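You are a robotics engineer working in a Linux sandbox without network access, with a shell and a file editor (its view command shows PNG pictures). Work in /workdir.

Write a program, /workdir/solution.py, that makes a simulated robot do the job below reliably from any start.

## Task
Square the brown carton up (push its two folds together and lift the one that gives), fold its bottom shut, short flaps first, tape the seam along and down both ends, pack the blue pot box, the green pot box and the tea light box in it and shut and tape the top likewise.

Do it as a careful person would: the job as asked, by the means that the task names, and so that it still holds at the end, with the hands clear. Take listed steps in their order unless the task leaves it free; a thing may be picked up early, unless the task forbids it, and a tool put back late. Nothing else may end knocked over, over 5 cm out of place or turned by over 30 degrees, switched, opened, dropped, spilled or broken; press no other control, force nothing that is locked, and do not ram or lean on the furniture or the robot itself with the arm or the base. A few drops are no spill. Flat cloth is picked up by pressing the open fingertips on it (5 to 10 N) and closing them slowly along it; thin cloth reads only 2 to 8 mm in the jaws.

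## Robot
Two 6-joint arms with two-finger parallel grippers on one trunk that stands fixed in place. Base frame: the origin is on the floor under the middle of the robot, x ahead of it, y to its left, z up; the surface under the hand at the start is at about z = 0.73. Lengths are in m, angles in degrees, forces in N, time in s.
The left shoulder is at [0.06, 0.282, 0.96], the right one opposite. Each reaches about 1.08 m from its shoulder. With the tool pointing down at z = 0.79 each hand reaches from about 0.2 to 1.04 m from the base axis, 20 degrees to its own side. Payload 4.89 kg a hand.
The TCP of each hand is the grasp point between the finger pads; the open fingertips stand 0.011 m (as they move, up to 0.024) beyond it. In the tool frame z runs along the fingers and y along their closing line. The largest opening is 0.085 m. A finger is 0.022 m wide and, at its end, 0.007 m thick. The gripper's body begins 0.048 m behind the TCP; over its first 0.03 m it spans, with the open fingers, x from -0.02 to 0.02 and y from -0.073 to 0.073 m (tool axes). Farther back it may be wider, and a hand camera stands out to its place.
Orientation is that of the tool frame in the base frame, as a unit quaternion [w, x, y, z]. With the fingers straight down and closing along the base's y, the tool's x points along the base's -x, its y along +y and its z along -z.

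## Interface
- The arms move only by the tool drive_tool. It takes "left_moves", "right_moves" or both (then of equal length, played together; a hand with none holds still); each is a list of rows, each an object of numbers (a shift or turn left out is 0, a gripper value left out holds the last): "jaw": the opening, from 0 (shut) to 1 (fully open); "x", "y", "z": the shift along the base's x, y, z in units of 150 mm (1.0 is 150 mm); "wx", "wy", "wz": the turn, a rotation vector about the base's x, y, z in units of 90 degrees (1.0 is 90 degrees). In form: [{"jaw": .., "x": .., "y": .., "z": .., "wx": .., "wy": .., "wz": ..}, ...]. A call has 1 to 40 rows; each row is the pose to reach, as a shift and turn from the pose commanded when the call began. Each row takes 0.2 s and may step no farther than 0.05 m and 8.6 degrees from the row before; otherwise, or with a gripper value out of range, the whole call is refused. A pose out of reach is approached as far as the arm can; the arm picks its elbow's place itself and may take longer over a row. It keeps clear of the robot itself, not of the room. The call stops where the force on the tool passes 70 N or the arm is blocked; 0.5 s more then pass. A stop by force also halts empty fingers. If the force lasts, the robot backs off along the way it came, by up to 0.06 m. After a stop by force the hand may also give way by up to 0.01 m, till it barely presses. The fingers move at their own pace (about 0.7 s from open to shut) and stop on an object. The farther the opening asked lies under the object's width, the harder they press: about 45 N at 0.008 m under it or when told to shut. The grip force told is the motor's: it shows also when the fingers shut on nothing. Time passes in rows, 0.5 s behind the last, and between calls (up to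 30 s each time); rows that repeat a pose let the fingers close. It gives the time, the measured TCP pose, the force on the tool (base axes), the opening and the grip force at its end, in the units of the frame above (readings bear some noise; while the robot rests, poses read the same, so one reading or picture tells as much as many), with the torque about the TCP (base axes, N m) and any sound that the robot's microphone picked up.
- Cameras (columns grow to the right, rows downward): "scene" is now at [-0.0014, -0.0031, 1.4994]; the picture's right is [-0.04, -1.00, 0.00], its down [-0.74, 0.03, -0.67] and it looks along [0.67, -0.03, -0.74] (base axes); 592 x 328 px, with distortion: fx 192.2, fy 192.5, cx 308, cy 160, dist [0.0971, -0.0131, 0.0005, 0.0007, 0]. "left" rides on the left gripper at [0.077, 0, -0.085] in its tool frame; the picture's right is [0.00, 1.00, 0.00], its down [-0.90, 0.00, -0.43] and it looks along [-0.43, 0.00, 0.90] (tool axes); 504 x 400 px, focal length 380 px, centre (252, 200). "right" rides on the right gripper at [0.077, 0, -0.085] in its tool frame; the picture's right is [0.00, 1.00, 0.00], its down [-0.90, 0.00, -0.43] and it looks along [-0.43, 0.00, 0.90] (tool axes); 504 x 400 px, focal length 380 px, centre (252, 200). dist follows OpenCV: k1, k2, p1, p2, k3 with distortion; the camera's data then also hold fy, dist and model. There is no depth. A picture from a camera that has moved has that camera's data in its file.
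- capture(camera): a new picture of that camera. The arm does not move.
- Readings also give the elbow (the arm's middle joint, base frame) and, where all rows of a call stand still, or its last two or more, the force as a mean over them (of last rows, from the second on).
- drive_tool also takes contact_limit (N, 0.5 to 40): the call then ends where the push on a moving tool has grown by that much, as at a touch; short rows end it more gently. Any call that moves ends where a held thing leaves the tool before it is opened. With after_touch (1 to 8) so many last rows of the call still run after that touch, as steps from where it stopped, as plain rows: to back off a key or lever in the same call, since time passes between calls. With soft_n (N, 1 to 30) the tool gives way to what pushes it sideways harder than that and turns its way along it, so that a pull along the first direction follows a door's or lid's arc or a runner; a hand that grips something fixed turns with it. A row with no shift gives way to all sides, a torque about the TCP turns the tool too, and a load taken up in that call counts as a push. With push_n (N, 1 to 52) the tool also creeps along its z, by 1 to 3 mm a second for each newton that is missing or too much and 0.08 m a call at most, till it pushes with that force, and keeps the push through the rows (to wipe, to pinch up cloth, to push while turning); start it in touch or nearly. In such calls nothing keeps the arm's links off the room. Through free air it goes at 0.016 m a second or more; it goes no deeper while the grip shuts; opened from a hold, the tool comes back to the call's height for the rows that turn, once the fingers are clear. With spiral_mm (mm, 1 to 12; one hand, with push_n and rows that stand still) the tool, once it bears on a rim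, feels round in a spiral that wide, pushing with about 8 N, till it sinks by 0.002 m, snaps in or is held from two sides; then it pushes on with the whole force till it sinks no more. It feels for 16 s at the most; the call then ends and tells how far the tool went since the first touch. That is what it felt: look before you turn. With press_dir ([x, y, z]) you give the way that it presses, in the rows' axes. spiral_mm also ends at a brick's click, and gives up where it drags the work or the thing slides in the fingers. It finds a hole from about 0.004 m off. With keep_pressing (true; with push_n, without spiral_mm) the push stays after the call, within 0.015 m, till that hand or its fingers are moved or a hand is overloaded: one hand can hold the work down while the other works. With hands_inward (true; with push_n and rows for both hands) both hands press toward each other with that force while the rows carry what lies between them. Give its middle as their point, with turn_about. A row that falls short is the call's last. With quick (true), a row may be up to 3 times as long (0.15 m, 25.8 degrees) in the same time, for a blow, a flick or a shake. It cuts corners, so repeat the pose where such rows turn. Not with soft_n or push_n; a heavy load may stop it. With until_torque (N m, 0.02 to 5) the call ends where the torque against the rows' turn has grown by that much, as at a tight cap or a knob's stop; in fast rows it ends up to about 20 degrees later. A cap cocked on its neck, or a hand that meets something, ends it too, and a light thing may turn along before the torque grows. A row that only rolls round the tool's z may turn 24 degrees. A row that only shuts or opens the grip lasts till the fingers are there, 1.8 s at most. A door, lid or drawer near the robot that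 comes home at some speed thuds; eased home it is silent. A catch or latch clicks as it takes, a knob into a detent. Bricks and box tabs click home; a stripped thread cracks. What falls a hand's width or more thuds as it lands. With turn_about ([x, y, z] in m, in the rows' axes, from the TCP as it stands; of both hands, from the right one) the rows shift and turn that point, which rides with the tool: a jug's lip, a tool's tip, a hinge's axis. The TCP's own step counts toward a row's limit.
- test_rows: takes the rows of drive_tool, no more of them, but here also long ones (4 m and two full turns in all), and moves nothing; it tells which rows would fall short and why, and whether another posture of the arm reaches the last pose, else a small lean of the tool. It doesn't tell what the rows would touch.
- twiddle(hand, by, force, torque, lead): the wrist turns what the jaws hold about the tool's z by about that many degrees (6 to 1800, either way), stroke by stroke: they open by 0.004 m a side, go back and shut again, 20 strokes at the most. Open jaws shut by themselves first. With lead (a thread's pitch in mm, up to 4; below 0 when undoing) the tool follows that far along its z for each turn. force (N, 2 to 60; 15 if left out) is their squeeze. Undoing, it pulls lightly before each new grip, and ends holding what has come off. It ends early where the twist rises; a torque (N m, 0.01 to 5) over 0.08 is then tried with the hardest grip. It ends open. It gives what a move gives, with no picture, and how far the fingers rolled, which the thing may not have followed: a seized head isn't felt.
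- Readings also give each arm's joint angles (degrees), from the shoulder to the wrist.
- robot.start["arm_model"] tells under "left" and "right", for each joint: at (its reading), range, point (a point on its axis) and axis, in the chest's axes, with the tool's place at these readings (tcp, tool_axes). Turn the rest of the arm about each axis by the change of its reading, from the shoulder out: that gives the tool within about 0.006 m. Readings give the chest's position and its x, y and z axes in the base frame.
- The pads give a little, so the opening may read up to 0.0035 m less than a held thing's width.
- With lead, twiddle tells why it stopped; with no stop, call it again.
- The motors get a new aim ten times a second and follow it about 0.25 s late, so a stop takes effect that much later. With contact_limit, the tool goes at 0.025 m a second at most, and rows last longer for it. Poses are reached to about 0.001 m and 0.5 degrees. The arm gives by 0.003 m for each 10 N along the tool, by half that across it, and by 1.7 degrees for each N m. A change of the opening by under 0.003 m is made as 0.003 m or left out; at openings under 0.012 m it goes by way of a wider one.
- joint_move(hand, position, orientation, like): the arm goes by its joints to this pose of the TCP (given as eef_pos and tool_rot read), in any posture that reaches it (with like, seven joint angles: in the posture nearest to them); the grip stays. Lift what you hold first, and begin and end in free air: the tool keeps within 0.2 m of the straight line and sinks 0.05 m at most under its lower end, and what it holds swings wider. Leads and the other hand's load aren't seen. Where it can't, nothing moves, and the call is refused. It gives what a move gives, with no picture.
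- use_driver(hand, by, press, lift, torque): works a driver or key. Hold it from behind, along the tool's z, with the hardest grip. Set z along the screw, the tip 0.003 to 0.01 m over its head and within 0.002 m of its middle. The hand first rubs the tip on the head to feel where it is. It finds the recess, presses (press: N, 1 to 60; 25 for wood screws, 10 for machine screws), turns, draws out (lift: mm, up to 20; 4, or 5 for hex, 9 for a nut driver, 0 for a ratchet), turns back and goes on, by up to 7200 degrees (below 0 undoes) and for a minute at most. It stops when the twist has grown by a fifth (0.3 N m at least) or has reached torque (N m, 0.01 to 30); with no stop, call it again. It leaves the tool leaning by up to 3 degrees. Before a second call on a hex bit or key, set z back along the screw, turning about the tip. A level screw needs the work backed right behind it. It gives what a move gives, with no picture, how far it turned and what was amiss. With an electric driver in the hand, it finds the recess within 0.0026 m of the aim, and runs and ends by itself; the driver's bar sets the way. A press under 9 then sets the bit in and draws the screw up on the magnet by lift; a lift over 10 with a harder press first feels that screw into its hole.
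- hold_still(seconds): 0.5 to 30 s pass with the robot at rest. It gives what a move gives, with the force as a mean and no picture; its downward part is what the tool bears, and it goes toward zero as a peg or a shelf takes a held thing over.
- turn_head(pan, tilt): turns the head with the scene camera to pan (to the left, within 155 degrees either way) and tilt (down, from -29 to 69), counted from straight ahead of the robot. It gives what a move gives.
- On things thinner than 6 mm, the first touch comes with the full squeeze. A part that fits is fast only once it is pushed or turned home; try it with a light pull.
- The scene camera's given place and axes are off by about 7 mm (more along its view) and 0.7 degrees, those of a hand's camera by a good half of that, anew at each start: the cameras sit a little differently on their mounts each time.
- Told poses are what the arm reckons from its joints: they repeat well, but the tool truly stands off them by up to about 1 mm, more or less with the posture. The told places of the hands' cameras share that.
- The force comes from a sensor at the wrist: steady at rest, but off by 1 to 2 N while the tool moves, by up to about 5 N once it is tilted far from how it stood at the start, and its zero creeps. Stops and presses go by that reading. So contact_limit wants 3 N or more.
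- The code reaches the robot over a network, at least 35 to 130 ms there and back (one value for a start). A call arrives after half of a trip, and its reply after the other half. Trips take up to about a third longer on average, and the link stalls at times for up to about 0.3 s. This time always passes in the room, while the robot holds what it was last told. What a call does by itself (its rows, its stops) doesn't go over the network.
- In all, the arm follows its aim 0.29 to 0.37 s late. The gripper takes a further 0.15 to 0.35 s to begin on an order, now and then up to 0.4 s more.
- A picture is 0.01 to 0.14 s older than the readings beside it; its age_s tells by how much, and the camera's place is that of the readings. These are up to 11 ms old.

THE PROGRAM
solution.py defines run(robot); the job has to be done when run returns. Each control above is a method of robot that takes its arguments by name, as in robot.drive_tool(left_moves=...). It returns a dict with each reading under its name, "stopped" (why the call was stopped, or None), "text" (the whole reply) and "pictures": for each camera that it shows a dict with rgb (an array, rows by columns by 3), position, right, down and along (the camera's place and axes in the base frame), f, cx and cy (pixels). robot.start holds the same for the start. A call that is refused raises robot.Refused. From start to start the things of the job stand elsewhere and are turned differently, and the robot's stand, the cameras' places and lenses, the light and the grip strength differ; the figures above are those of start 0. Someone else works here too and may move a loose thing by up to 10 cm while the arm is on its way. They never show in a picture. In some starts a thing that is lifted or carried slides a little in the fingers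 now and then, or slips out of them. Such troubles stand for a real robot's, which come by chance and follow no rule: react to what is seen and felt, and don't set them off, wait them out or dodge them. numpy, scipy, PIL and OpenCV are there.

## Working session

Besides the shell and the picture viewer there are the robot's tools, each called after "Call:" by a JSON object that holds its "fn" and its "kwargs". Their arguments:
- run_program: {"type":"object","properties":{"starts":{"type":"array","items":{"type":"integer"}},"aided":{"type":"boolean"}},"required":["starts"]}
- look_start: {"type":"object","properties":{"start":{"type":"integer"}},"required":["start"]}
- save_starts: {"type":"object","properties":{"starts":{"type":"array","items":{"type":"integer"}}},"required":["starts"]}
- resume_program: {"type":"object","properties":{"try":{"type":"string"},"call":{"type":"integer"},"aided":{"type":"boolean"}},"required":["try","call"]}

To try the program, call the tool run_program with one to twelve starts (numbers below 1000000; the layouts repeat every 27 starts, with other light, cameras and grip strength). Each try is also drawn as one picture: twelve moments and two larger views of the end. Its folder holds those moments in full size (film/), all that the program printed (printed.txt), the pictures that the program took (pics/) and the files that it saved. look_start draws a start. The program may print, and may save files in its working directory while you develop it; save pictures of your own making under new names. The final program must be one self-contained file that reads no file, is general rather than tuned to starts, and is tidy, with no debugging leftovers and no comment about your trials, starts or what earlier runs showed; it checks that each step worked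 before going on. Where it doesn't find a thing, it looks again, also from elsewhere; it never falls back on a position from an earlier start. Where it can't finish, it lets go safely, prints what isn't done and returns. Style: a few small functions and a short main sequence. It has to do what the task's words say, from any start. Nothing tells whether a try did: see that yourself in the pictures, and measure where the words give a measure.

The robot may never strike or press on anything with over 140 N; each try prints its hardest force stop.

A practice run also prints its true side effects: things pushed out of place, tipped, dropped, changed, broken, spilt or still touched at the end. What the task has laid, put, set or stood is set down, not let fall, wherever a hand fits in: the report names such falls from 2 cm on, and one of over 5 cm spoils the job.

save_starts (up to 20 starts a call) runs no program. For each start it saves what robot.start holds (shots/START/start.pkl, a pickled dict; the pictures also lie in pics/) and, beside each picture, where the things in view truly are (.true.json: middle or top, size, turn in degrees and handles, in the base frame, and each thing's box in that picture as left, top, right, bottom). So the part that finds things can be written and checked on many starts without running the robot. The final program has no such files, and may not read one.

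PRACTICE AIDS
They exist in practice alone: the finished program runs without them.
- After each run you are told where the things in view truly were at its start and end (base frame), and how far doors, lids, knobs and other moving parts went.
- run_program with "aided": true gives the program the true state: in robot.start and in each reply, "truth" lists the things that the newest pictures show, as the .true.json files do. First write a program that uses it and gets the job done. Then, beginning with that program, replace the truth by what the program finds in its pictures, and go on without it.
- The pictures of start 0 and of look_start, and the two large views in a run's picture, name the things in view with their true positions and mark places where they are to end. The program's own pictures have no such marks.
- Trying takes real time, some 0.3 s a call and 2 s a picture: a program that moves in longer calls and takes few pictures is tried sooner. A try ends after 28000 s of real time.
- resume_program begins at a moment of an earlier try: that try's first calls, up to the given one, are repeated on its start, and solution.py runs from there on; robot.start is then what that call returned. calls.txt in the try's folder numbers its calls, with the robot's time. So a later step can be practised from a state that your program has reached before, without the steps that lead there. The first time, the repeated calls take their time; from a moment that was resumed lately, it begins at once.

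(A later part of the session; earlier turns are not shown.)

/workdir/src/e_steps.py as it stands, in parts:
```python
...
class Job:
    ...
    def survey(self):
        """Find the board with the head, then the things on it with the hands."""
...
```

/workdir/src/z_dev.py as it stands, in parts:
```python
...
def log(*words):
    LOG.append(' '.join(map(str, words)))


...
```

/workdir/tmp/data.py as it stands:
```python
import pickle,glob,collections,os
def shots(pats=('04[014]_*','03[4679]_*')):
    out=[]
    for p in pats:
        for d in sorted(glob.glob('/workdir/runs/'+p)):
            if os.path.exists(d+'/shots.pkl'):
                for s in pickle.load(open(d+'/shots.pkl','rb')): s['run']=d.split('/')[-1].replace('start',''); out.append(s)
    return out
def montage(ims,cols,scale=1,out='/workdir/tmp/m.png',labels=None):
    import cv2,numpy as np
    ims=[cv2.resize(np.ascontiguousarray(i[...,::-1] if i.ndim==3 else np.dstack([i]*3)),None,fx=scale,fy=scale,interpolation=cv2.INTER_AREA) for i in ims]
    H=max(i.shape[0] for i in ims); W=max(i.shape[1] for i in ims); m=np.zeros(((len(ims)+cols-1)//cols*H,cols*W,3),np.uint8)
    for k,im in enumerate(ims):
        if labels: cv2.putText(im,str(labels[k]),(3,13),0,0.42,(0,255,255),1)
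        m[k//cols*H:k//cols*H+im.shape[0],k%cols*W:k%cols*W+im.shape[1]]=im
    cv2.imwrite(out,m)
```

Call:
{"fn": "run_program", "kwargs": {"starts": [110,111,112,114,115,117,120,121,122,123,124,125], "aided": true}}

```text
start 110: the program ran to its end; ended at 803 s after 364 calls; force stops 0; side effects: none; picture: runs/047_start110/film.png
truly, at the start (base frame, m): blue pot box middle [0.318, -0.167, 0.763], turned -73.0 degrees; brown carton inside top [0.689, 0.099, 0.815], turned -135.0 degrees; green pot box middle [0.525, -0.389, 0.761], turned 82.0 degrees; tea light box middle [0.465, -0.235, 0.76], turned 55.0 degrees; brown carton left bottom flap middle [0.683, 0.147, 0.75], turned to 0.0 degrees (shut 90.0, open 0.0); brown carton front bottom flap middle [0.659, 0.129, 0.744], turned to 0.0 degrees (shut 90.0, open 0.0); brown carton left wall middle [0.741, 0.089, 0.75], turned to 2.0 degrees (shut 90.0, open 0.0); carton leaflet middle [0.857, -0.318, 0.863], turned -131.0 degrees; brown carton back bottom flap middle [0.56, 0.03, 0.753], turned to 0.0 degrees (shut 90.0, open 0.0); packing board middle [0.678, 0.011, 0.736], turned -135.0 degrees; brown carton back wall middle [0.621, -0.031, 0.753], turned to 178.0 degrees (shut 90.0, open 0.0); brown carton right top flap middle [0.658, -0.111, 0.746], turned to -0.0 degrees (shut 90.0, open 0.0); brown carton left top flap middle [0.8, 0.031, 0.75], turned to 0.0 degrees (shut 90.0, open 0.0); brown carton back top flap middle [0.682, -0.092, 0.753], turned to 0.0 degrees (shut 90.0, open 0.0); brown carton right wall middle [0.6, -0.052, 0.746], turned to 2.0 degrees (shut 90.0, open 0.0); brown carton front top flap middle [0.781, 0.007, 0.744], turned to 0.0 degrees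 (shut 90.0, open 0.0)
truly, at the end (base frame, m): brown carton middle [0.618, -0.024, 0.794], turned -134.0 degrees
truly, parts that move: brown carton left bottom flap turns from 90 (shut) to 0 (open) degrees: 0 at the start, 0 to 172 on the way, 98.7 at the end; brown carton front bottom flap turns from 90 (shut) to 0 (open) degrees: 0 at the start, 0 to 91 on the way, 90.3 at the end; brown carton left wall turns from 90 (shut) to 0 (open) degrees: 2 at the start, 2 to 135 on the way, 88.6 at the end; brown carton back bottom flap turns from 90 (shut) to 0 (open) degrees: 0 at the start, 0 to 90.8 on the way, 90.3 at the end; brown carton back wall turns from 90 (shut) to 0 (open) degrees: 178 at the start, 45 to 178 on the way, 91.4 at the end; brown carton right top flap turns from 90 (shut) to 0 (open) degrees: -0 at the start, -0 to 172 on the way, 104.6 at the end; brown carton left top flap turns from 90 (shut) to 0 (open) degrees: 0 at the start, 0 to 172 on the way, 100.8 at the end; brown carton back top flap turns from 90 (shut) to 0 (open) degrees: 0 at the start, -100.5 to 91 on the way, 91 at the end

start 111: the program ran to its end; ended at 928 s after 416 calls; force stops 0; side effects: none; picture: runs/047_start111/film.png
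truly, at the start (base frame, m): brown carton middle [0.737, 0.211, 0.744], turned -131.0 degrees; blue pot box middle [0.474, -0.048, 0.763], turned 34.0 degrees; brown carton inside top [0.704, 0.24, 0.815], turned -131.0 degrees; green pot box middle [0.565, -0.076, 0.763], turned 114.0 degrees; tea light box middle [0.376, 0.053, 0.76], turned 167.0 degrees; brown carton left bottom flap middle [0.695, 0.288, 0.75], turned to 0.0 degrees (shut 90.0, open 0.0); brown carton front bottom flap middle [0.672, 0.268, 0.744], turned to 0.0 degrees (shut 90.0, open 0.0); brown carton back bottom flap middle [0.58, 0.162, 0.753], turned to 0.0 degrees (shut 90.0, open 0.0); brown carton right bottom flap middle [0.564, 0.137, 0.746], turned to -0.0 degrees (shut 90.0, open 0.0); brown carton left wall middle [0.757, 0.234, 0.75], turned to 2.0 degrees (shut 90.0, open 0.0); brown carton right top flap middle [0.688, 0.029, 0.746], turned to -0.0 degrees (shut 90.0, open 0.0); brown carton right wall middle [0.626, 0.082, 0.746], turned to 2.0 degrees (shut 90.0, open 0.0); packing board middle [0.659, 0.155, 0.736], turned -135.0 degrees; brown carton back top flap middle [0.711, 0.049, 0.753], turned to 0.0 degrees (shut 90.0, open 0.0); brown carton back wall middle [0.646, 0.105, 0.753], turned to 178.0 degrees (shut 90.0, open 0.0); red tape gun middle [0.873, 0.369, 0.771], turned -50.0 degrees
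truly, at the end (base frame, m): brown carton middle [0.599, 0.099, 0.794], turned -133.0 degrees; brown carton back top flap middle [0.516, 0.168, 0.845], turned to 90.6 degrees (shut 90.0, open 0.0); brown carton left top flap middle [0.591, 0.193, 0.834], turned to 100.8 degrees (shut 90.0, open 0.0); brown carton back wall middle [0.49, 0.192, 0.794], turned to 92.6 degrees (shut 90.0, open 0.0); brown carton left wall middle [0.614, 0.22, 0.794], turned to 87.4 degrees (shut 90.0, open 0.0); brown carton front top flap middle [0.573, 0.123, 0.845], turned to 90.6 degrees (shut 90.0, open 0.0); brown carton right top flap middle [0.498, 0.097, 0.834], turned to 101.3 degrees (shut 90.0, open 0.0); brown carton back bottom flap middle [0.516, 0.168, 0.744], turned to 90.0 degrees (shut 90.0, open 0.0)
truly, parts that move: brown carton left bottom flap turns from 90 (shut) to 0 (open) degrees: 0 at the start, 0 to 172 on the way, 93.9 at the end; brown carton front bottom flap turns from 90 (shut) to 0 (open) degrees: 0 at the start, 0 to 90.6 on the way, 90 at the end; brown carton back bottom flap turns from 90 (shut) to 0 (open) degrees: 0 at the start, 0 to 90.7 on the way, 90 at the end; brown carton right bottom flap turns from 90 (shut) to 0 (open) degrees: -0 at the start, -0 to 172 on the way, 98.8 at the end; brown carton left wall turns from 90 (shut) to 0 (open) degrees: 2 at the start, 2 to 135 on the way, 87.4 at the end; brown carton right top flap turns from 90 (shut) to 0 (open) degrees: -0 at the start, -0 to 172 on the way, 101.3 at the end; brown carton right wall turns from 90 (shut) to 0 (open) degrees: 2 at the start, 2 to 135 on the way, 87.4 at the end; brown carton back top flap turns from 90 (shut) to 0 (open) degrees: 0 at the start, -98.6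 to 90.7 on the way, 90.6 at the end
281:the tea light box is not where it should be

start 112: the program ran to its end; ended at 881 s after 403 calls; force stops 0; side effects: none; picture: runs/047_start112/film.png
truly, at the start (base frame, m): brown carton middle [0.624, 0.172, 0.744], turned -131.0 degrees; blue pot box middle [0.505, -0.244, 0.763], turned -149.0 degrees; brown carton inside top [0.59, 0.202, 0.815], turned -131.0 degrees; green pot box middle [0.302, 0.008, 0.763], turned 87.0 degrees; tea light box middle [0.371, -0.048, 0.76], turned 59.0 degrees; brown carton left bottom flap middle [0.581, 0.249, 0.75], turned to 0.0 degrees (shut 90.0, open 0.0); brown carton front bottom flap middle [0.559, 0.229, 0.744], turned to 0.0 degrees (shut 90.0, open 0.0); brown carton left wall middle [0.644, 0.195, 0.75], turned to 2.0 degrees (shut 90.0, open 0.0); brown carton right top flap middle [0.575, -0.01, 0.746], turned to -0.0 degrees (shut 90.0, open 0.0); brown carton back top flap middle [0.597, 0.01, 0.753], turned to 0.0 degrees (shut 90.0, open 0.0); brown carton back bottom flap middle [0.467, 0.123, 0.753], turned to 0.0 degrees (shut 90.0, open 0.0); red tape gun middle [0.843, 0.333, 0.771], turned -50.0 degrees; brown carton left top flap middle [0.706, 0.141, 0.75], turned to 0.0 degrees (shut 90.0, open 0.0); brown carton right wall middle [0.512, 0.044, 0.746], turned to 2.0 degrees (shut 90.0, open 0.0); carton leaflet middle [0.842, -0.158, 0.863], turned -138.0 degrees; packing board middle [0.631, 0.116, 0.736], turned -135.0 degrees
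truly, at the end (base frame, m): brown carton middle [0.622, 0.058, 0.794], turned -134.0 degrees; brown carton back top flap middle [0.542, 0.131, 0.845], turned to 90.7 degrees (shut 90.0, open 0.0); brown carton back wall middle [0.516, 0.156, 0.794], turned to 91.3 degrees (shut 90.0, open 0.0); brown carton left top flap middle [0.615, 0.155, 0.836], turned to 99.0 degrees (shut 90.0, open 0.0); brown carton left wall middle [0.639, 0.181, 0.794], turned to 88.7 degrees (shut 90.0, open 0.0); brown carton front top flap middle [0.596, 0.083, 0.845], turned to 90.5 degrees (shut 90.0, open 0.0)
truly, parts that move: brown carton left bottom flap turns from 90 (shut) to 0 (open) degrees: 0 at the start, 0 to 172 on the way, 95.9 at the end; brown carton front bottom flap turns from 90 (shut) to 0 (open) degrees: 0 at the start, 0 to 91.1 on the way, 90.3 at the end; brown carton left wall turns from 90 (shut) to 0 (open) degrees: 2 at the start, 2 to 135 on the way, 88.7 at the end; brown carton right top flap turns from 90 (shut) to 0 (open) degrees: -0 at the start, -0 to 172 on the way, 102 at the end; brown carton back top flap turns from 90 (shut) to 0 (open) degrees: 0 at the start, -98 to 91.1 on the way, 90.7 at the end; brown carton back bottom flap turns from 90 (shut) to 0 (open) degrees: 0 at the start, 0 to 91 on the way, 90.3 at the end; brown carton left top flap turns from 90 (shut) to 0 (open) degrees: 0 at the start, 0 to 172 on the way, 99 at the end; brown carton right wall turns from 90 (shut) to 0 (open) degrees: 2 at the start, 2 to 135 on the way, 88.7 at the end
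313:the tape gun is not where it should be; 370:the tape gun is not where it should be

start 114: the program ran to its end; ended at 860 s after 393 calls; force stops 0; side effects: none; picture: runs/047_start114/film.png
truly, at the start (base frame, m): blue pot box middle [0.471, -0.124, 0.763], turned -71.0 degrees; brown carton inside top [0.64, 0.147, 0.815], turned -135.0 degrees; green pot box middle [0.4, -0.263, 0.763], turned 55.0 degrees; tea light box middle [0.272, -0.089, 0.76], turned 31.0 degrees; brown carton right top flap middle [0.611, -0.063, 0.746], turned to -0.0 degrees (shut 90.0, open 0.0); brown carton back top flap middle [0.635, -0.045, 0.753], turned to 0.0 degrees (shut 90.0, open 0.0); carton leaflet middle [0.843, -0.169, 0.863], turned -131.0 degrees; brown carton back bottom flap middle [0.512, 0.076, 0.753], turned to 0.0 degrees (shut 90.0, open 0.0); brown carton front bottom flap middle [0.61, 0.176, 0.744], turned to 0.0 degrees (shut 90.0, open 0.0); brown carton left bottom flap middle [0.634, 0.195, 0.75], turned to 0.0 degrees (shut 90.0, open 0.0); brown carton right wall middle [0.552, -0.006, 0.746], turned to 2.0 degrees (shut 90.0, open 0.0); brown carton back wall middle [0.573, 0.016, 0.753], turned to 178.0 degrees (shut 90.0, open 0.0); brown carton left wall middle [0.692, 0.137, 0.75], turned to 2.0 degrees (shut 90.0, open 0.0); packing board middle [0.629, 0.059, 0.736], turned -135.0 degrees; brown carton left top flap middle [0.751, 0.079, 0.75], turned to 0.0 degrees (shut 90.0, open 0.0); brown carton front top flap middle [0.733, 0.055, 0.744], turned to 0.0 degrees (shut 90.0, open 0.0)
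truly, at the end (base frame, m): brown carton middle [0.649, 0.014, 0.794], turned -133.0 degrees; brown carton back top flap middle [0.566, 0.083, 0.845], turned to 90.6 degrees (shut 90.0, open 0.0); brown carton back wall middle [0.539, 0.107, 0.794], turned to 92.6 degrees (shut 90.0, open 0.0); brown carton left top flap middle [0.641, 0.109, 0.834], turned to 101.4 degrees (shut 90.0, open 0.0)
truly, parts that move: brown carton right top flap turns from 90 (shut) to 0 (open) degrees: -0 at the start, -0 to 172 on the way, 100.9 at the end; brown carton back top flap turns from 90 (shut) to 0 (open) degrees: 0 at the start, -98.4 to 90.7 on the way, 90.6 at the end; brown carton back bottom flap turns from 90 (shut) to 0 (open) degrees: 0 at the start, 0 to 90.7 on the way, 90.1 at the end; brown carton front bottom flap turns from 90 (shut) to 0 (open) degrees: 0 at the start, 0 to 90.6 on the way, 90.1 at the end; brown carton left bottom flap turns from 90 (shut) to 0 (open) degrees: 0 at the start, 0 to 172 on the way, 97.8 at the end; brown carton right wall turns from 90 (shut) to 0 (open) degrees: 2 at the start, 2 to 135 on the way, 87.4 at the end; brown carton back wall turns from 90 (shut) to 0 (open) degrees: 178 at the start, 45 to 178 on the way, 92.6 at the end; brown carton left wall turns from 90 (shut) to 0 (open) degrees: 2 at the start, 2 to 135 on the way, 87.4 at the end
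146:the tape gun is not where it should be

start 115: the program ran to its end; ended at 300 s after 133 calls; force stops 0; side effects: none; picture: runs/047_start115/film.png
truly, at the start (base frame, m): blue pot box middle [0.423, -0.204, 0.763], turned -179.0 degrees; brown carton inside top [0.671, 0.179, 0.815], turned -154.0 degrees; green pot box middle [0.416, -0.078, 0.763], turned -149.0 degrees; tea light box middle [0.334, -0.032, 0.76], turned 22.0 degrees; brown carton right top flap middle [0.574, -0.009, 0.746], turned to -0.0 degrees (shut 90.0, open 0.0); brown carton back top flap middle [0.603, 0.0, 0.753], turned to 0.0 degrees (shut 90.0, open 0.0); brown carton back bottom flap middle [0.527, 0.155, 0.753], turned to 0.0 degrees (shut 90.0, open 0.0); brown carton front bottom flap middle [0.653, 0.217, 0.744], turned to 0.0 degrees (shut 90.0, open 0.0); brown carton left bottom flap middle [0.681, 0.227, 0.75], turned to 0.0 degrees (shut 90.0, open 0.0); brown carton right wall middle [0.538, 0.065, 0.746], turned to 2.0 degrees (shut 90.0, open 0.0); brown carton back wall middle [0.565, 0.078, 0.753], turned to 178.0 degrees (shut 90.0, open 0.0); carton leaflet middle [0.826, -0.121, 0.863], turned -137.0 degrees; brown carton left wall middle [0.718, 0.153, 0.75], turned to 2.0 degrees (shut 90.0, open 0.0); packing board middle [0.642, 0.118, 0.736], turned -134.0 degrees; brown carton front top flap middle [0.729, 0.062, 0.744], turned to 0.0 degrees (shut 90.0, open 0.0); brown carton left top flap middle [0.754, 0.079, 0.75], turned to 0.0 degrees (shut 90.0, open 0.0)
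truly, at the end (base frame, m): brown carton middle [0.506, 0.156, 0.863], turned -134.0 degrees; blue pot box middle [0.423, -0.204, 0.763], turned -179.0 degrees; brown carton inside top [0.558, 0.107, 0.908], turned -134.0 degrees; green pot box middle [0.416, -0.078, 0.763], turned -149.0 degrees; tea light box middle [0.335, -0.032, 0.76], turned 22.0 degrees; brown carton front bottom flap middle [0.532, 0.132, 0.914], turned to 90.7 degrees (shut 90.0, open 0.0); brown carton front top flap middle [0.506, 0.156, 0.777], turned to -0.0 degrees (shut 90.0, open 0.0); brown carton back bottom flap middle [0.579, 0.077, 0.914], turned to 90.6 degrees (shut 90.0, open 0.0); brown carton left top flap middle [0.626, 0.178, 0.781], turned to -0.0 degrees (shut 90.0, open 0.0); brown carton right bottom flap middle [0.511, 0.055, 0.905], turned to 99.0 degrees (shut 90.0, open 0.0)
truly, parts that move: brown carton right top flap turns from 90 (shut) to 0 (open) degrees: -0 at the start, -0 to -0 on the way, 0 at the end; brown carton back top flap turns from 90 (shut) to 0 (open) degrees: 0 at the start, 0 to 2.5 on the way, 1.4 at the end; brown carton back bottom flap turns from 90 (shut) to 0 (open) degrees: 0 at the start, 0 to 90.6 on the way, 90.6 at the end; brown carton front bottom flap turns from 90 (shut) to 0 (open) degrees: 0 at the start, 0 to 90.7 on the way, 90.7 at the end; brown carton left bottom flap turns from 90 (shut) to 0 (open) degrees: 0 at the start, 0 to 172 on the way, 103.1 at the end; brown carton right wall turns from 90 (shut) to 0 (open) degrees: 2 at the start, 2 to 135 on the way, 87.2 at the end; brown carton back wall turns from 90 (shut) to 0 (open) degrees: 178 at the start, 45 to 178 on the way, 92.8 at the end; brown carton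 left wall turns from 90 (shut) to 0 (open) degrees: 2 at the start, 2 to 135 on the way, 87.2 at the end
Stopped: out of reach, approached as far as the arm can: row 1 (row 1: joint 3 at its end (1 is at the shoulder); short by 0.013 m and 0.0 degrees). Not done: tape the seam of the bottom, turn the carton over, spread the long flaps, pack the blue pot box, pack the green pot box, pack the tea light box, fold the short flaps of the top, fold the long flaps of the top, tape the seam of the top, take the hands away.
123:the tape gun is not where it should be; 128:stop; 128:out of reach, approached as far as the arm can: row 1 (row 1: joint 3 at its end (1 is at the shoulder); short by 0.013 m and 0.0 degrees); 129:stop; 130:stop

start 117: the program ran to its end; ended at 67 s after 21 calls; force stops 0; side effects: none; picture: runs/047_start117/film.png
truly, at the start (base frame, m): blue pot box middle [0.523, -0.052, 0.763], turned 35.0 degrees; brown carton inside top [0.67, 0.242, 0.815], turned -134.0 degrees; green pot box middle [0.61, -0.097, 0.763], turned 66.0 degrees; tea light box middle [0.461, -0.005, 0.76], turned -141.0 degrees; brown carton right top flap middle [0.642, 0.032, 0.746], turned to -0.0 degrees (shut 90.0, open 0.0); brown carton front bottom flap middle [0.64, 0.272, 0.744], turned to 0.0 degrees (shut 90.0, open 0.0); brown carton left bottom flap middle [0.664, 0.29, 0.75], turned to 0.0 degrees (shut 90.0, open 0.0); brown carton back bottom flap middle [0.542, 0.172, 0.753], turned to 0.0 degrees (shut 90.0, open 0.0); brown carton back top flap middle [0.666, 0.051, 0.753], turned to 0.0 degrees (shut 90.0, open 0.0); brown carton right wall middle [0.583, 0.09, 0.746], turned to 2.0 degrees (shut 90.0, open 0.0); brown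 carton back wall middle [0.604, 0.111, 0.753], turned to 178.0 degrees (shut 90.0, open 0.0); brown carton left wall middle [0.723, 0.233, 0.75], turned to 2.0 degrees (shut 90.0, open 0.0); packing board middle [0.66, 0.154, 0.736], turned -134.0 degrees; carton leaflet middle [0.899, -0.079, 0.863], turned -124.0 degrees
truly, at the end (base frame, m): blue pot box middle [0.523, -0.052, 0.763], turned 35.0 degrees; brown carton inside top [0.67, 0.242, 0.815], turned -134.0 degrees; green pot box middle [0.61, -0.097, 0.763], turned 66.0 degrees; tea light box middle [0.461, -0.005, 0.76], turned -141.0 degrees; brown carton left bottom flap middle [0.664, 0.29, 0.75], turned to 0.0 degrees (shut 90.0, open 0.0); brown carton front bottom flap middle [0.64, 0.272, 0.744], turned to 0.0 degrees (shut 90.0, open 0.0); brown carton back bottom flap middle [0.542, 0.172, 0.753], turned to 0.0 degrees (shut 90.0, open 0.0)
truly, parts that move: brown carton right top flap turns from 90 (shut) to 0 (open) degrees: -0 at the start, -0 to -0 on the way, -0 at the end; brown carton front bottom flap turns from 90 (shut) to 0 (open) degrees: 0 at the start, 0 to 0 on the way, 0 at the end; brown carton left bottom flap turns from 90 (shut) to 0 (open) degrees: 0 at the start, 0 to 0 on the way, 0 at the end; brown carton back bottom flap turns from 90 (shut) to 0 (open) degrees: 0 at the start, 0 to 0 on the way, 0 at the end; brown carton back top flap turns from 90 (shut) to 0 (open) degrees: 0 at the start, 0 to 0 on the way, 0 at the end; brown carton right wall turns from 90 (shut) to 0 (open) degrees: 2 at the start, 2 to 2 on the way, 2 at the end; brown carton back wall turns from 90 (shut) to 0 (open) degrees: 178 at the start, 178 to 178 on the way, 178 at the end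; brown carton left wall turns from 90 (shut) to 0 (open) degrees: 2 at the start, 2 to 2 on the way, 2 at the end
Stopped: not to be seen: blue pot box. Not done: find the things, square the carton up, fold the short flaps of the bottom, fold the long flaps of the bottom, tape the seam of the bottom, turn the carton over, spread the long flaps, pack the blue pot box, pack the green pot box, pack the tea light box, fold the short flaps of the top, fold the long flaps of the top, tape the seam of the top, take the hands away.
blue pot box; 17:not to be seen: blue pot box

start 120: the program ran to its end; ended at 889 s after 401 calls; force stops 0; side effects: none; picture: runs/047_start120/film.png
truly, at the start (base frame, m): blue pot box middle [0.685, -0.178, 0.763], turned -57.0 degrees; brown carton inside top [0.781, 0.204, 0.815], turned -135.0 degrees; green pot box middle [0.494, 0.066, 0.763], turned 91.0 degrees; tea light box middle [0.44, -0.077, 0.76], turned 159.0 degrees; brown carton right top flap middle [0.75, -0.006, 0.746], turned to -0.0 degrees (shut 90.0, open 0.0); brown carton right wall middle [0.692, 0.052, 0.746], turned to 2.0 degrees (shut 90.0, open 0.0); brown carton back top flap middle [0.774, 0.013, 0.753], turned to 0.0 degrees (shut 90.0, open 0.0); brown carton back bottom flap middle [0.653, 0.135, 0.753], turned to 0.0 degrees (shut 90.0, open 0.0); brown carton front bottom flap middle [0.752, 0.234, 0.744], turned to 0.0 degrees (shut 90.0, open 0.0); brown carton left bottom flap middle [0.776, 0.252, 0.75], turned to 0.0 degrees (shut 90.0, open 0.0); brown carton back wall middle [0.714, 0.074, 0.753], turned to 178.0 degrees (shut 90.0, open 0.0); brown carton right bottom flap middle [0.634, 0.111, 0.746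], turned to -0.0 degrees (shut 90.0, open 0.0); carton leaflet middle [0.947, -0.207, 0.863], turned -149.0 degrees; brown carton left wall middle [0.834, 0.194, 0.75], turned to 2.0 degrees (shut 90.0, open 0.0); packing board middle [0.77, 0.116, 0.736], turned -135.0 degrees; slotted kiln shelf middle [0.696, -0.251, 0.598], turned -135.0 degrees
truly, at the end (base frame, m): brown carton middle [0.647, -0.008, 0.794], turned -134.0 degrees
truly, parts that move: brown carton right top flap turns from 90 (shut) to 0 (open) degrees: -0 at the start, -0 to 172 on the way, 105.4 at the end; brown carton right wall turns from 90 (shut) to 0 (open) degrees: 2 at the start, 2 to 135 on the way, 88.6 at the end; brown carton back top flap turns from 90 (shut) to 0 (open) degrees: 0 at the start, -98.8 to 91.1 on the way, 91 at the end; brown carton back bottom flap turns from 90 (shut) to 0 (open) degrees: 0 at the start, 0 to 90.7 on the way, 90.2 at the end; brown carton front bottom flap turns from 90 (shut) to 0 (open) degrees: 0 at the start, 0 to 90.9 on the way, 90.2 at the end; brown carton left bottom flap turns from 90 (shut) to 0 (open) degrees: 0 at the start, 0 to 172 on the way, 99.6 at the end; brown carton back wall turns from 90 (shut) to 0 (open) degrees: 178 at the start, 45 to 178 on the way, 91.4 at the end; brown carton right bottom flap turns from 90 (shut) to 0 (open) degrees: -0 at the start, -0 to 172 on the way, 96.4 at the end

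start 121: the program ran to its end; ended at 812 s after 364 calls; force stops 0; side effects: none; picture: runs/047_start121/film.png
truly, at the start (base frame, m): brown carton middle [0.666, 0.175, 0.744], turned -134.0 degrees; blue pot box middle [0.286, -0.004, 0.763], turned -50.0 degrees; brown carton inside top [0.634, 0.206, 0.815], turned -134.0 degrees; green pot box middle [0.552, -0.173, 0.763], turned -22.0 degrees; tea light box middle [0.367, -0.13, 0.76], turned -86.0 degrees; brown carton left bottom flap middle [0.628, 0.254, 0.75], turned to 0.0 degrees (shut 90.0, open 0.0); brown carton right top flap middle [0.609, -0.004, 0.746], turned to -0.0 degrees (shut 90.0, open 0.0); brown carton back top flap middle [0.632, 0.015, 0.753], turned to 0.0 degrees (shut 90.0, open 0.0); brown carton left wall middle [0.687, 0.197, 0.75], turned to 2.0 degrees (shut 90.0, open 0.0); brown carton front bottom flap middle [0.604, 0.235, 0.744], turned to 0.0 degrees (shut 90.0, open 0.0); red tape gun middle [0.834, 0.338, 0.771], turned -49.0 degrees; brown carton right wall middle [0.549, 0.052, 0.746], turned to 2.0 degrees (shut 90.0, open 0.0); brown carton back wall middle [0.57, 0.074, 0.753], turned to 178.0 degrees (shut 90.0, open 0.0); brown carton left top flap middle [0.747, 0.14, 0.75], turned to 0.0 degrees (shut 90.0, open 0.0); carton leaflet middle [0.831, -0.179, 0.863], turned -127.0 degrees; brown carton front top flap middle [0.729, 0.116, 0.744], turned to 0.0 degrees (shut 90.0, open 0.0)
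truly, at the end (base frame, m): brown carton middle [0.581, 0.071, 0.794], turned -131.0 degrees; brown carton back top flap middle [0.497, 0.139, 0.845], turned to 90.7 degrees (shut 90.0, open 0.0); brown carton left top flap middle [0.57, 0.166, 0.834], turned to 101.1 degrees (shut 90.0, open 0.0); brown carton back wall middle [0.47, 0.162, 0.794], turned to 92.0 degrees (shut 90.0, open 0.0); brown carton left wall middle [0.593, 0.193, 0.794], turned to 88.0 degrees (shut 90.0, open 0.0); brown carton front top flap middle [0.554, 0.095, 0.845], turned to 90.7 degrees (shut 90.0, open 0.0); brown carton right top flap middle [0.481, 0.067, 0.834], turned to 101.4 degrees (shut 90.0, open 0.0)
truly, parts that move: brown carton left bottom flap turns from 90 (shut) to 0 (open) degrees: 0 at the start, 0 to 172 on the way, 99.2 at the end; brown carton right top flap turns from 90 (shut) to 0 (open) degrees: -0 at the start, -0 to 172 on the way, 101.4 at the end; brown carton back top flap turns from 90 (shut) to 0 (open) degrees: 0 at the start, -98.3 to 90.8 on the way, 90.7 at the end; brown carton left wall turns from 90 (shut) to 0 (open) degrees: 2 at the start, 2 to 135 on the way, 88 at the end; brown carton front bottom flap turns from 90 (shut) to 0 (open) degrees: 0 at the start, 0 to 90.8 on the way, 90.1 at the end; brown carton right wall turns from 90 (shut) to 0 (open) degrees: 2 at the start, 2 to 135 on the way, 88 at the end; brown carton back wall turns from 90 (shut) to 0 (open) degrees: 178 at the start, 45 to 178 on the way, 92 at the end; brown carton left top flap turns from 90 (shut) to 0 (open) degrees: 0 at the start, 0 to 172 on the way, 101.1 at the end
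blue pot box

start 122: the program ran to its end; ended at 833 s after 366 calls; force stops 0; side effects: none; picture: runs/047_start122/film.png
truly, at the start (base frame, m): brown carton middle [0.666, 0.148, 0.744], turned -112.0 degrees; blue pot box middle [0.407, -0.205, 0.763], turned 103.0 degrees; brown carton inside top [0.625, 0.164, 0.815], turned -112.0 degrees; green pot box middle [0.312, -0.027, 0.76], turned 39.0 degrees; tea light box middle [0.401, -0.111, 0.76], turned -135.0 degrees; brown carton left bottom flap middle [0.601, 0.206, 0.75], turned to 0.0 degrees (shut 90.0, open 0.0); brown carton front bottom flap middle [0.586, 0.179, 0.744], turned to 0.0 degrees (shut 90.0, open 0.0); brown carton left wall middle [0.677, 0.176, 0.75], turned to 2.0 degrees (shut 90.0, open 0.0); brown carton right wall middle [0.603, -0.011, 0.746], turned to 2.0 degrees (shut 90.0, open 0.0); brown carton right bottom flap middle [0.527, 0.02, 0.746], turned to -0.0 degrees (shut 90.0, open 0.0); brown carton back wall middle [0.615, 0.018, 0.753], turned to 178.0 degrees (shut 90.0, open 0.0); brown carton right top flap middle [0.68, -0.041, 0.746], turned to -0.0 degrees (shut 90.0, open 0.0); brown carton back bottom flap middle [0.534, 0.049, 0.753], turned to 0.0 degrees (shut 90.0, open 0.0); brown carton back top flap middle [0.695, -0.014, 0.753], turned to 0.0 degrees (shut 90.0, open 0.0); brown carton left top flap middle [0.754, 0.145, 0.75], turned to 0.0 degrees (shut 90.0, open 0.0); packing board middle [0.653, 0.056, 0.736], turned -136.0 degrees
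truly, at the end (base frame, m): brown carton middle [0.633, 0.005, 0.794], turned -134.0 degrees; brown carton back top flap middle [0.553, 0.078, 0.845], turned to 90.8 degrees (shut 90.0, open 0.0); brown carton back wall middle [0.527, 0.102, 0.794], turned to 91.7 degrees (shut 90.0, open 0.0); brown carton left top flap middle [0.627, 0.101, 0.834], turned to 101.0 degrees (shut 90.0, open 0.0)
truly, parts that move: brown carton left bottom flap turns from 90 (shut) to 0 (open) degrees: 0 at the start, 0 to 172 on the way, 97.2 at the end; brown carton front bottom flap turns from 90 (shut) to 0 (open) degrees: 0 at the start, 0 to 90.8 on the way, 90.2 at the end; brown carton left wall turns from 90 (shut) to 0 (open) degrees: 2 at the start, 2 to 135 on the way, 88.3 at the end; brown carton right wall turns from 90 (shut) to 0 (open) degrees: 2 at the start, 2 to 135 on the way, 88.3 at the end; brown carton right bottom flap turns from 90 (shut) to 0 (open) degrees: -0 at the start, -0 to 172 on the way, 99.3 at the end; brown carton back wall turns from 90 (shut) to 0 (open) degrees: 178 at the start, 45 to 178 on the way, 91.7 at the end; brown carton right top flap turns from 90 (shut) to 0 (open) degrees: -0 at the start, -0 to 172 on the way, 101.8 at the end; brown carton back bottom flap turns from 90 (shut) to 0 (open) degrees: 0 at the start, 0 to 90.8 on the way, 90.2 at the end
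green pot box

start 123: the program ran to its end; ended at 861 s after 379 calls; force stops 0; side effects: none; picture: runs/047_start123/film.png
truly, at the start (base frame, m): blue pot box middle [0.576, -0.217, 0.763], turned 35.0 degrees; brown carton inside top [0.704, 0.208, 0.815], turned -136.0 degrees; green pot box middle [0.588, -0.11, 0.763], turned 92.0 degrees; tea light box middle [0.409, -0.107, 0.76], turned -112.0 degrees; carton leaflet middle [0.92, -0.144, 0.863], turned -144.0 degrees; brown carton right top flap middle [0.671, -0.001, 0.746], turned to -0.0 degrees (shut 90.0, open 0.0); brown carton back top flap middle [0.695, 0.017, 0.753], turned to 0.0 degrees (shut 90.0, open 0.0); brown carton left bottom flap middle [0.699, 0.256, 0.75], turned to 0.0 degrees (shut 90.0, open 0.0); brown carton front bottom flap middle [0.675, 0.238, 0.744], turned to 0.0 degrees (shut 90.0, open 0.0); brown carton back bottom flap middle [0.575, 0.14, 0.753], turned to 0.0 degrees (shut 90.0, open 0.0); brown carton left wall middle [0.757, 0.197, 0.75], turned to 2.0 degrees (shut 90.0, open 0.0); brown carton back wall middle [0.635, 0.079, 0.753], turned to 178.0 degrees (shut 90.0, open 0.0); packing board middle [0.692, 0.12, 0.736], turned -136.0 degrees
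truly, at the end (base frame, m): brown carton middle [0.628, 0.053, 0.794], turned -134.0 degrees; brown carton back top flap middle [0.55, 0.127, 0.844], turned to 91.2 degrees (shut 90.0, open 0.0); brown carton back wall middle [0.525, 0.152, 0.794], turned to 90.6 degrees (shut 90.0, open 0.0); brown carton left top flap middle [0.624, 0.15, 0.834], turned to 102.3 degrees (shut 90.0, open 0.0); brown carton left wall middle [0.648, 0.175, 0.794], turned to 89.4 degrees (shut 90.0, open 0.0)
truly, parts that move: brown carton right top flap turns from 90 (shut) to 0 (open) degrees: -0 at the start, -0 to 172 on the way, 104.2 at the end; brown carton back top flap turns from 90 (shut) to 0 (open) degrees: 0 at the start, -97.5 to 91.2 on the way, 91.2 at the end; brown carton left bottom flap turns from 90 (shut) to 0 (open) degrees: 0 at the start, 0 to 172 on the way, 98.1 at the end; brown carton front bottom flap turns from 90 (shut) to 0 (open) degrees: 0 at the start, 0 to 91.3 on the way, 90.4 at the end; brown carton back bottom flap turns from 90 (shut) to 0 (open) degrees: 0 at the start, 0 to 91 on the way, 90.4 at the end; brown carton left wall turns from 90 (shut) to 0 (open) degrees: 2 at the start, 2 to 135 on the way, 89.4 at the end; brown carton back wall turns from 90 (shut) to 0 (open) degrees: 178 at the start, 45 to 178 on the way, 90.6 at the end; brown carton left top flap turns from 90 (shut) to 0 (open) degrees: 0 at the start, 0 to 172 on the way, 102.3 at the end
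80:the tape gun is not where it should be; 200:the blue pot box is not where it should be

start 124: the program ran to its end; ended at 865 s after 394 calls; force stops 0; side effects: none; picture: runs/047_start124/film.png
truly, at the start (base frame, m): brown carton middle [0.75, 0.167, 0.744], turned -134.0 degrees; blue pot box middle [0.485, -0.163, 0.763], turned 98.0 degrees; brown carton inside top [0.718, 0.198, 0.815], turned -134.0 degrees; green pot box middle [0.536, -0.266, 0.763], turned 73.0 degrees; tea light box middle [0.449, 0.006, 0.76], turned 79.0 degrees; brown carton left bottom flap middle [0.712, 0.246, 0.75], turned to 0.0 degrees (shut 90.0, open 0.0); brown carton front bottom flap middle [0.688, 0.227, 0.744], turned to 0.0 degrees (shut 90.0, open 0.0); brown carton left wall middle [0.771, 0.189, 0.75], turned to 2.0 degrees (shut 90.0, open 0.0); brown carton back bottom flap middle [0.59, 0.127, 0.753], turned to 0.0 degrees (shut 90.0, open 0.0); brown carton right bottom flap middle [0.572, 0.103, 0.746], turned to -0.0 degrees (shut 90.0, open 0.0); packing board middle [0.708, 0.11, 0.736], turned -134.0 degrees; brown carton back wall middle [0.652, 0.067, 0.753], turned to 178.0 degrees (shut 90.0, open 0.0); brown carton left top flap middle [0.83, 0.131, 0.75], turned to 0.0 degrees (shut 90.0, open 0.0); brown carton right wall middle [0.631, 0.045, 0.746], turned to 2.0 degrees (shut 90.0, open 0.0); brown carton front top flap middle [0.812, 0.107, 0.744], turned to 0.0 degrees (shut 90.0, open 0.0); red tape gun middle [0.919, 0.328, 0.771], turned -49.0 degrees
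truly, at the end (base frame, m): brown carton middle [0.64, 0.021, 0.794], turned -131.0 degrees; brown carton back top flap middle [0.554, 0.087, 0.845], turned to 90.6 degrees (shut 90.0, open 0.0); brown carton back wall middle [0.527, 0.11, 0.794], turned to 92.6 degrees (shut 90.0, open 0.0); brown carton left top flap middle [0.628, 0.115, 0.835], turned to 100.6 degrees (shut 90.0, open 0.0); brown carton left wall middle [0.65, 0.143, 0.794], turned to 87.4 degrees (shut 90.0, open 0.0)
truly, parts that move: brown carton left bottom flap turns from 90 (shut) to 0 (open) degrees: 0 at the start, 0 to 172 on the way, 100.3 at the end; brown carton front bottom flap turns from 90 (shut) to 0 (open) degrees: 0 at the start, 0 to 90.7 on the way, 90.1 at the end; brown carton left wall turns from 90 (shut) to 0 (open) degrees: 2 at the start, 2 to 135 on the way, 87.4 at the end; brown carton back bottom flap turns from 90 (shut) to 0 (open) degrees: 0 at the start, 0 to 90.6 on the way, 90.1 at the end; brown carton right bottom flap turns from 90 (shut) to 0 (open) degrees: -0 at the start, -0 to 172 on the way, 95.9 at the end; brown carton back wall turns from 90 (shut) to 0 (open) degrees: 178 at the start, 45 to 178 on the way, 92.6 at the end; brown carton left top flap turns from 90 (shut) to 0 (open) degrees: 0 at the start, 0 to 172 on the way, 100.6 at the end; brown carton right wall turns from 90 (shut) to 0 (open) degrees: 2 at the start, 2 to 135 on the way, 87.4 at the end

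start 125: the program ran to its end; ended at 867 s after 396 calls; force stops 0; side effects: none; picture: runs/047_start125/film.png
truly, at the start (base frame, m): brown carton middle [0.753, 0.141, 0.744], turned -128.0 degrees; blue pot box middle [0.682, -0.169, 0.763], turned 38.0 degrees; brown carton inside top [0.718, 0.168, 0.815], turned -128.0 degrees; green pot box middle [0.569, -0.239, 0.763], turned 9.0 degrees; tea light box middle [0.486, -0.024, 0.76], turned 140.0 degrees; brown carton left bottom flap middle [0.707, 0.215, 0.75], turned to 0.0 degrees (shut 90.0, open 0.0); brown carton front bottom flap middle [0.685, 0.194, 0.744], turned to 0.0 degrees (shut 90.0, open 0.0); brown carton left wall middle [0.772, 0.165, 0.75], turned to 2.0 degrees (shut 90.0, open 0.0); brown carton back bottom flap middle [0.6, 0.083, 0.753], turned to 0.0 degrees (shut 90.0, open 0.0); packing board middle [0.742, 0.087, 0.736], turned -137.0 degrees; brown carton left top flap middle [0.837, 0.115, 0.75], turned to 0.0 degrees (shut 90.0, open 0.0); brown carton back wall middle [0.668, 0.03, 0.753], turned to 178.0 degrees (shut 90.0, open 0.0); brown carton front top flap middle [0.822, 0.088, 0.744], turned to 0.0 degrees (shut 90.0, open 0.0); brown carton right top flap middle [0.715, -0.044, 0.746], turned to -0.0 degrees (shut 90.0, open 0.0); brown carton right wall middle [0.65, 0.006, 0.746], turned to 2.0 degrees (shut 90.0, open 0.0); brown carton back top flap middle [0.736, -0.022, 0.753], turned to 0.0 degrees (shut 90.0, open 0.0)
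truly, at the end (base frame, m): brown carton middle [0.636, 0.009, 0.794], turned -134.0 degrees; brown carton back top flap middle [0.558, 0.084, 0.844], turned to 91.2 degrees (shut 90.0, open 0.0); brown carton back wall middle [0.532, 0.109, 0.794], turned to 90.8 degrees (shut 90.0, open 0.0); brown carton left top flap middle [0.631, 0.107, 0.832], turned to 104.8 degrees (shut 90.0, open 0.0)
truly, parts that move: brown carton left bottom flap turns from 90 (shut) to 0 (open) degrees: 0 at the start, 0 to 172 on the way, 98 at the end; brown carton front bottom flap turns from 90 (shut) to 0 (open) degrees: 0 at the start, 0 to 91.3 on the way, 90.5 at the end; brown carton left wall turns from 90 (shut) to 0 (open) degrees: 2 at the start, 2 to 135 on the way, 89.2 at the end; brown carton back bottom flap turns from 90 (shut) to 0 (open) degrees: 0 at the start, 0 to 91 on the way, 90.4 at the end; brown carton left top flap turns from 90 (shut) to 0 (open) degrees: 0 at the start, 0 to 172 on the way, 104.8 at the end; brown carton back wall turns from 90 (shut) to 0 (open) degrees: 178 at the start, 45 to 178 on the way, 90.8 at the end; brown carton front top flap turns from 90 (shut) to 0 (open) degrees: 0 at the start, -98.1 to 91.2 on the way, 91.2 at the end; brown carton right top flap turns from 90 (shut) to 0 (open) degrees: -0 at the start, -0 to 172 on the way, 105.2 at the end
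14:the tea light box is not where it should be
```

```bash
cd /workdir
cat > tmp/around.sh <<'EOF'
# around.sh RUN from to [width]
awk -v a=$2 -v b=$3 '/^ *[0-9]+ [t a-z]/ && $1+0>0 {n=$1+0} n>=a && n<=b' /workdir/runs/$1/log.txt | grep -E '^ *[0-9]+ |=>|Astray|Trouble:' | grep -v 'raise ' | sed -E 's/ [a-z]+=[-0-9.]+//g; s/square_up>make_room>//; s/the commanded pose now.*//' | cut -c1-${4:-170}
EOF
bash tmp/around.sh 047_start115 112 130; echo; bash tmp/around.sh 047_start114 136 152
```

```text
112 t265 tape>end_tape>feel x4 L p[0.745 0.305 1.055] F[-2.5  0.1 -8.9] w0.0221 g43  
113 t266 tape>end_tape>feel x3 L p[0.744 0.304 1.054] F[-2.2  0.2 -8.4] w0.0221 g43  
114 t267 tape>end_tape>feel x3 L p[0.743 0.302 1.054] F[-1.5  0.7 -8.8] w0.0221 g43  
115 t269 tape>end_tape>feel x3 L p[0.742 0.302 1.055] F[-0.7  1.3 -8.8] w0.0221 g43  
116 t270 tape>end_tape>feel x3 L p[0.741 0.301 1.054] F[-0.1  2.8 -8.4] w0.0221 g43  
117 t271 tape>end_tape>feel x3 L p[0.739 0.3   1.055] F[ 1.3  2.8 -8.9] w0.0221 g43  heard: rip
118 t272 tape>end_tape>feel x3 L p[0.738 0.299 1.055] F[ 2.4  4.5 -8.6] w0.0221 g43  
119 t274 tape>end_tape>roll x6 L p[0.738 0.299 1.02 ] F[ 2.1  4.1 -8.4] w0.0221 g42  heard: rip
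120 t276 tape>end_tape>roll x3 L p[0.731 0.292 1.03 ] F[ 1.8  3.6 -8.4] w0.0221 g43  
121 t277 tape>end_tape>roll x3 L p[0.724 0.283 1.039] F[ 0.8  2.8 -9.1] w0.0221 g43  
122 t278 tape>end_tape>roll x3 L p[0.715 0.275 1.048] F[ 2.4  3.9 -8. ] w0.0221 g43  heard: snap
123 t281 tape>end_tape>roll x12 L p[0.747 0.308 1.081] F[-2.5 -0.4 -4.5] w0.0000 g35 STOP stopped in row 10 (left hand): the held thing left the tool; the commanded pose 
<run_path>.Astray: the tape gun is not where it should be
124 t284 locate>travel x8 L p[0.699 0.332 0.943] F[-1.   1.4 -1.2] w0.0851 g0  
125 locate>find left 
   => tape gun sup 0.59 moved [-63.9 49.3 0.0 mm -28.1 deg] error [57.3 -22.7 0.0 mm 111.5 deg]  
126 t288 tape>take>travel x6 L p[0.795 0.318 0.823] F[-1.1  3.7 -0.8] w0.0465 g0  
127 tape>take>confirm>find left 
   => tape gun sup 0.65 moved [0.2 -0.4 0.0 mm -1.9 deg] error [57.6 -22.4 0.0 mm 109.7 deg]  
128 t291 tape>take x9 L p[0.796 0.318 0.822] F[-1.4  3.7 -0.9] w0.0465 g0 left hand out of reach, approached as far as the arm can: row 1 (row 1: joint 3 at its end (1 is
<run_path>.Trouble: out of reach, approached as far as the arm can: row 1 (row 1: joint 3 at its end (1 is at the shoulder); short by 0.013 m and 0.0 degrees)
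129 t292 let_go x4 L p[0.796 0.319 0.828] F[-1.5  3.9 -1.2] w0.0465 g0 left hand out of reach, approached as far as the arm can: row 1 (row 1: joint 3 at its end (1 is at
130 t293 let_go x3 L p[0.797 0.32  0.832] F[-1.3  3.3 -1.4] w0.0465 g0 left hand out of reach, approached as far as the arm can: row 1 (row 1: joint 3 at its end (1 is at

136 t310 tape>end_tape>feel x3 L p[0.768 0.264 1.053] F[ 0.6  0.3 -4.5] w0.0221 g32  
137 t312 tape>end_tape>feel x3 L p[0.767 0.263 1.053] F[ 2.8  2.  -3.8] w0.0221 g33  
138 t313 tape>end_tape>feel x3 L p[0.766 0.261 1.053] F[ 3.6  3.2 -4. ] w0.0221 g33  heard: rip
139 t314 tape>end_tape>feel x3 L p[0.765 0.26  1.054] F[ 4.9  4.1 -4.2] w0.0221 g33  
140 t316 tape>end_tape>roll x6 L p[0.765 0.26  1.017] F[ 4.8  4.7 -3.1] w0.0221 g33  heard: rip
141 t318 tape>end_tape>roll x3 L p[0.758 0.253 1.027] F[ 3.7  3.5 -4. ] w0.0221 g33  
142 t319 tape>end_tape>roll x3 L p[0.75  0.244 1.036] F[ 3.7  3.2 -3.6] w0.0221 g33  
143 t320 tape>end_tape>roll x3 L p[0.742 0.235 1.045] F[ 4.6  3.8 -4.7] w0.0221 g33  heard: snap
144 t324 tape>end_tape>roll x12 L p[0.775 0.271 1.09 ] F[ 1.5  0.5 -4.3] w0.0221 g32  
145 t326 tape>let_go_of_seam x8 R p[ 0.63  -0.046  1.008] F[-1.3 -2.1 -0.5] w0.0852 g0  
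146 t331 tape>put_down>travel x22 L p[0.785 0.316 0.86 ] F[ 0.8 -0.7  0.2] w0.0000 g24 STOP stopped in row 22 (left hand): the held thing left the tool; the commanded pos
<run_path>.Astray: the tape gun is not where it should be
147 t333 locate>travel x3 L p[0.781 0.364 0.925] F[1.1 0.4 0.5] w0.0852 g0  
148 locate>find left 
   => tape gun sup 0.72 moved [-0.8 1.6 0.0 mm 0.4 deg] error [0.2 0.2 0.0 mm -0.1 deg]  
149 t336 tape>take>travel x3 L p[0.75  0.358 0.836] F[1.4 0.4 0.5] w0.0463 g0  
150 tape>take>confirm>find left 
   => tape gun sup 0.65 moved [0.1 0.3 0.0 mm -0.0 deg] error [0.3 0.5 0.0 mm -0.1 deg]  
151 t339 tape>take x4 L p[0.77  0.335 0.804] F[0.4 0.4 0.5] w0.0463 g0  
152 t342 tape>take x3 L p[0.787 0.315 0.774] F[0.9 0.1 0.6] w0.0463 g0  
```

```bash
cd /workdir; for x in "112 311 315" "112 368 372" "123 77 82" "123 198 202" "111 279 283" "125 12 16"; do set -- $x; echo "== $1"; bash tmp/around.sh 047_start$1 $2 $3 150; done; export OMP_NUM_THREADS=1; python3 - <<'EOF'
exec(open('tmp/data.py').read())
ims=[];lab=[]
for st,ns in ((115,(125,127,133)),(112,(315,372)),(117,(4,5,8,9,12,13,17))):
    S=shots(['047_start%d'%st])
    for s in S:
        if s['n'] in ns: 
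            ims.append(s['pic']['rgb']); lab.append('%d %d %s'%(st,s['n'],s['tag'][-20:]))
            if st!=117: print(st,s['n'],{k:v for k,v in s['truth'].get('red tape gun',{}).items() if k in('centre','yaw','tilt','handles')})
montage(ims,4,0.8,labels=lab)
EOF
```

```text
== 112
311 t706 tape>take>set_fingers x6 L p[0.785 0.374 0.774] F[0.3 0.4 1.4] w0.0221 g21  
312 t708 tape>take x6 L p[0.786 0.374 0.859] F[-0.5  0.8 -3.6] w0.0221 g21  
313 t712 tape>start_tape>travel x24 L p[0.764 0.381 0.9  ] F[-0.2  0.8  0.9] w0.0000 g17 STOP stopped in row 6 (left hand): the held thing left the to
<run_path>.Astray: the tape gun is not where it should be
314 t714 locate>travel x6 L p[0.784 0.354 0.952] F[0.1 0.2 0.2] w0.0848 g0  
315 locate>find left 
   => tape gun sup 0.72 moved [-0.9 25.2 0.0 mm 4.7 deg] error [-1.8 0.5 0.0 mm -0.1 deg]  
== 112
368 t812 tape>end_tape>roll x12 L p[0.759 0.31  1.022] F[-0.6  0.2 -3.7] w0.0224 g21  
369 t814 tape>let_go_of_seam x8 R p[ 0.608 -0.004  0.939] F[-1.1 -1.2 -0.2] w0.0851 g0  
370 t819 tape>put_down>travel x21 L p[0.784 0.374 0.869] F[-0.4  0.6  1.7] w0.0000 g18 STOP stopped in row 20 (left hand): the held thing left the too
<run_path>.Astray: the tape gun is not where it should be
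371 t821 locate>travel x4 L p[0.812 0.349 0.952] F[-0.1  0.4  0.4] w0.0851 g0  
372 locate>find left 
   => tape gun sup 0.70 moved [29.8 29.8 0.0 mm -39.4 deg] error [-1.8 0.3 0.0 mm -0.9 deg]  
== 123
 77 t201 tape>take x3 L p[0.854 0.372 0.774] F[ 0.   1.7 -0.5] w0.0460 g0  
 78 t204 tape>take>set_fingers x6 L p[0.855 0.372 0.774] F[-0.4  0.4  2. ] w0.0220 g31  
 79 t206 tape>take x6 L p[0.854 0.372 0.859] F[-0.2  2.1 -6.1] w0.0220 g31  
 80 t211 tape>start_tape>travel x20 L p[0.705 0.297 1.014] F[ 0.7 -0.8 -0.8] w0.0000 g24 STOP stopped in row 16 (left hand): the held thing left the t
<run_path>.Astray: the tape gun is not where it should be
 81 t213 locate>travel x6 L p[0.643 0.29  0.946] F[0.  0.2 0.4] w0.0851 g0  
 82 locate>find left 
   => tape gun sup 0.66 moved [-89.6 30.7 0.0 mm 4.9 deg] error [0.4 2.3 0.0 mm -0.4 deg]  
== 123
198 t464 pack>carry>take x3 R p[ 0.577 -0.217  0.788] F[-0.4  0.1  0.3] w0.0779 g0  
199 t466 pack>carry>take>set_fingers x6 R p[ 0.577 -0.217  0.788] F[-0.4  0.   0.6] w0.0536 g9  
200 t468 pack>carry>take x6 R p[ 0.577 -0.217  0.87 ] F[-0.5  0.1 -0.3] w0.0505 g0 STOP stopped in row 6 (right hand): the held thing left the tool; t
<run_path>.Astray: the blue pot box is not where it should be
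<run_path>.Astray: the blue pot box is not where it should be
201 t469 locate>travel x4 R p[ 0.553 -0.24   0.953] F[0.7 1.7 1.1] w0.0851 g0  
202 locate>find right 
   => blue pot box sup 0.73 moved [0.3 -0.5 1.5 mm -0.5 deg] error [0.9 -0.7 1.5 mm -0.6 deg]  tilt 0 (0) 
== 111
279 t631 pack>carry>take x3 L p[ 0.309 -0.004  0.782] F[0.1 0.4 0.5] w0.0661 g0  
280 t634 pack>carry>take>set_fingers x6 L p[ 0.309 -0.004  0.782] F[0.  0.3 0.5] w0.0381 g0  
281 t636 pack>carry>take x6 L p[ 0.308 -0.003  0.867] F[-0.2 -0.3 -0.1] w0.0381 g0  
<run_path>.Astray: the tea light box is not where it should be
<run_path>.Astray: the tea light box is not where it should be
282 t637 locate>travel x4 L p[ 0.294 -0.018  0.953] F[0.2 0.9 0. ] w0.0847 g0  
283 locate>find left 
   => tea light box sup 0.71 moved [33.8 -70.7 2.9 mm -0.5 deg] error [0.8 -0.1 2.9 mm 0.1 deg]  tilt 2 (0) 
== 125
 12 t53 carry>take x3 R p[ 0.495 -0.033  0.784] F[0.  0.1 0.6] w0.0660 g0  
 13 t56 carry>take>set_fingers x6 R p[ 0.495 -0.033  0.784] F[-0.2  0.1  0.7] w0.0381 g0  
 14 t58 carry>take x6 R p[ 0.495 -0.033  0.869] F[-0.2  0.  -0.2] w0.0384 g0  
<run_path>.Astray: the tea light box is not where it should be
 15 t60 locate>travel x4 R p[ 0.509 -0.049  0.952] F[ 1.   0.  -0.5] w0.0853 g0  
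 16 locate>find right 
   => tea light box sup 0.65 moved [-2.8 97.6 3.3 mm 2.3 deg] error [-1.8 1.7 3.3 mm 1.0 deg]  tilt 3 (0) 
115 125 {'centre': [0.759, 0.218, 0.771], 'yaw': 86.0, 'tilt': 0, 'handles': [[0.769, 0.124, 0.771]]}
115 127 {'centre': [0.759, 0.218, 0.771], 'yaw': 86.0, 'tilt': 0, 'handles': [[0.769, 0.124, 0.771]]}
115 133 {}
112 315 {'centre': [0.83, 0.341, 0.771], 'yaw': -59.0, 'tilt': 0, 'handles': [[0.767, 0.412, 0.771]]}
112 372 {'centre': [0.877, 0.315, 0.771], 'yaw': -96.0, 'tilt': 0, 'handles': [[0.87, 0.41, 0.771]]}
```

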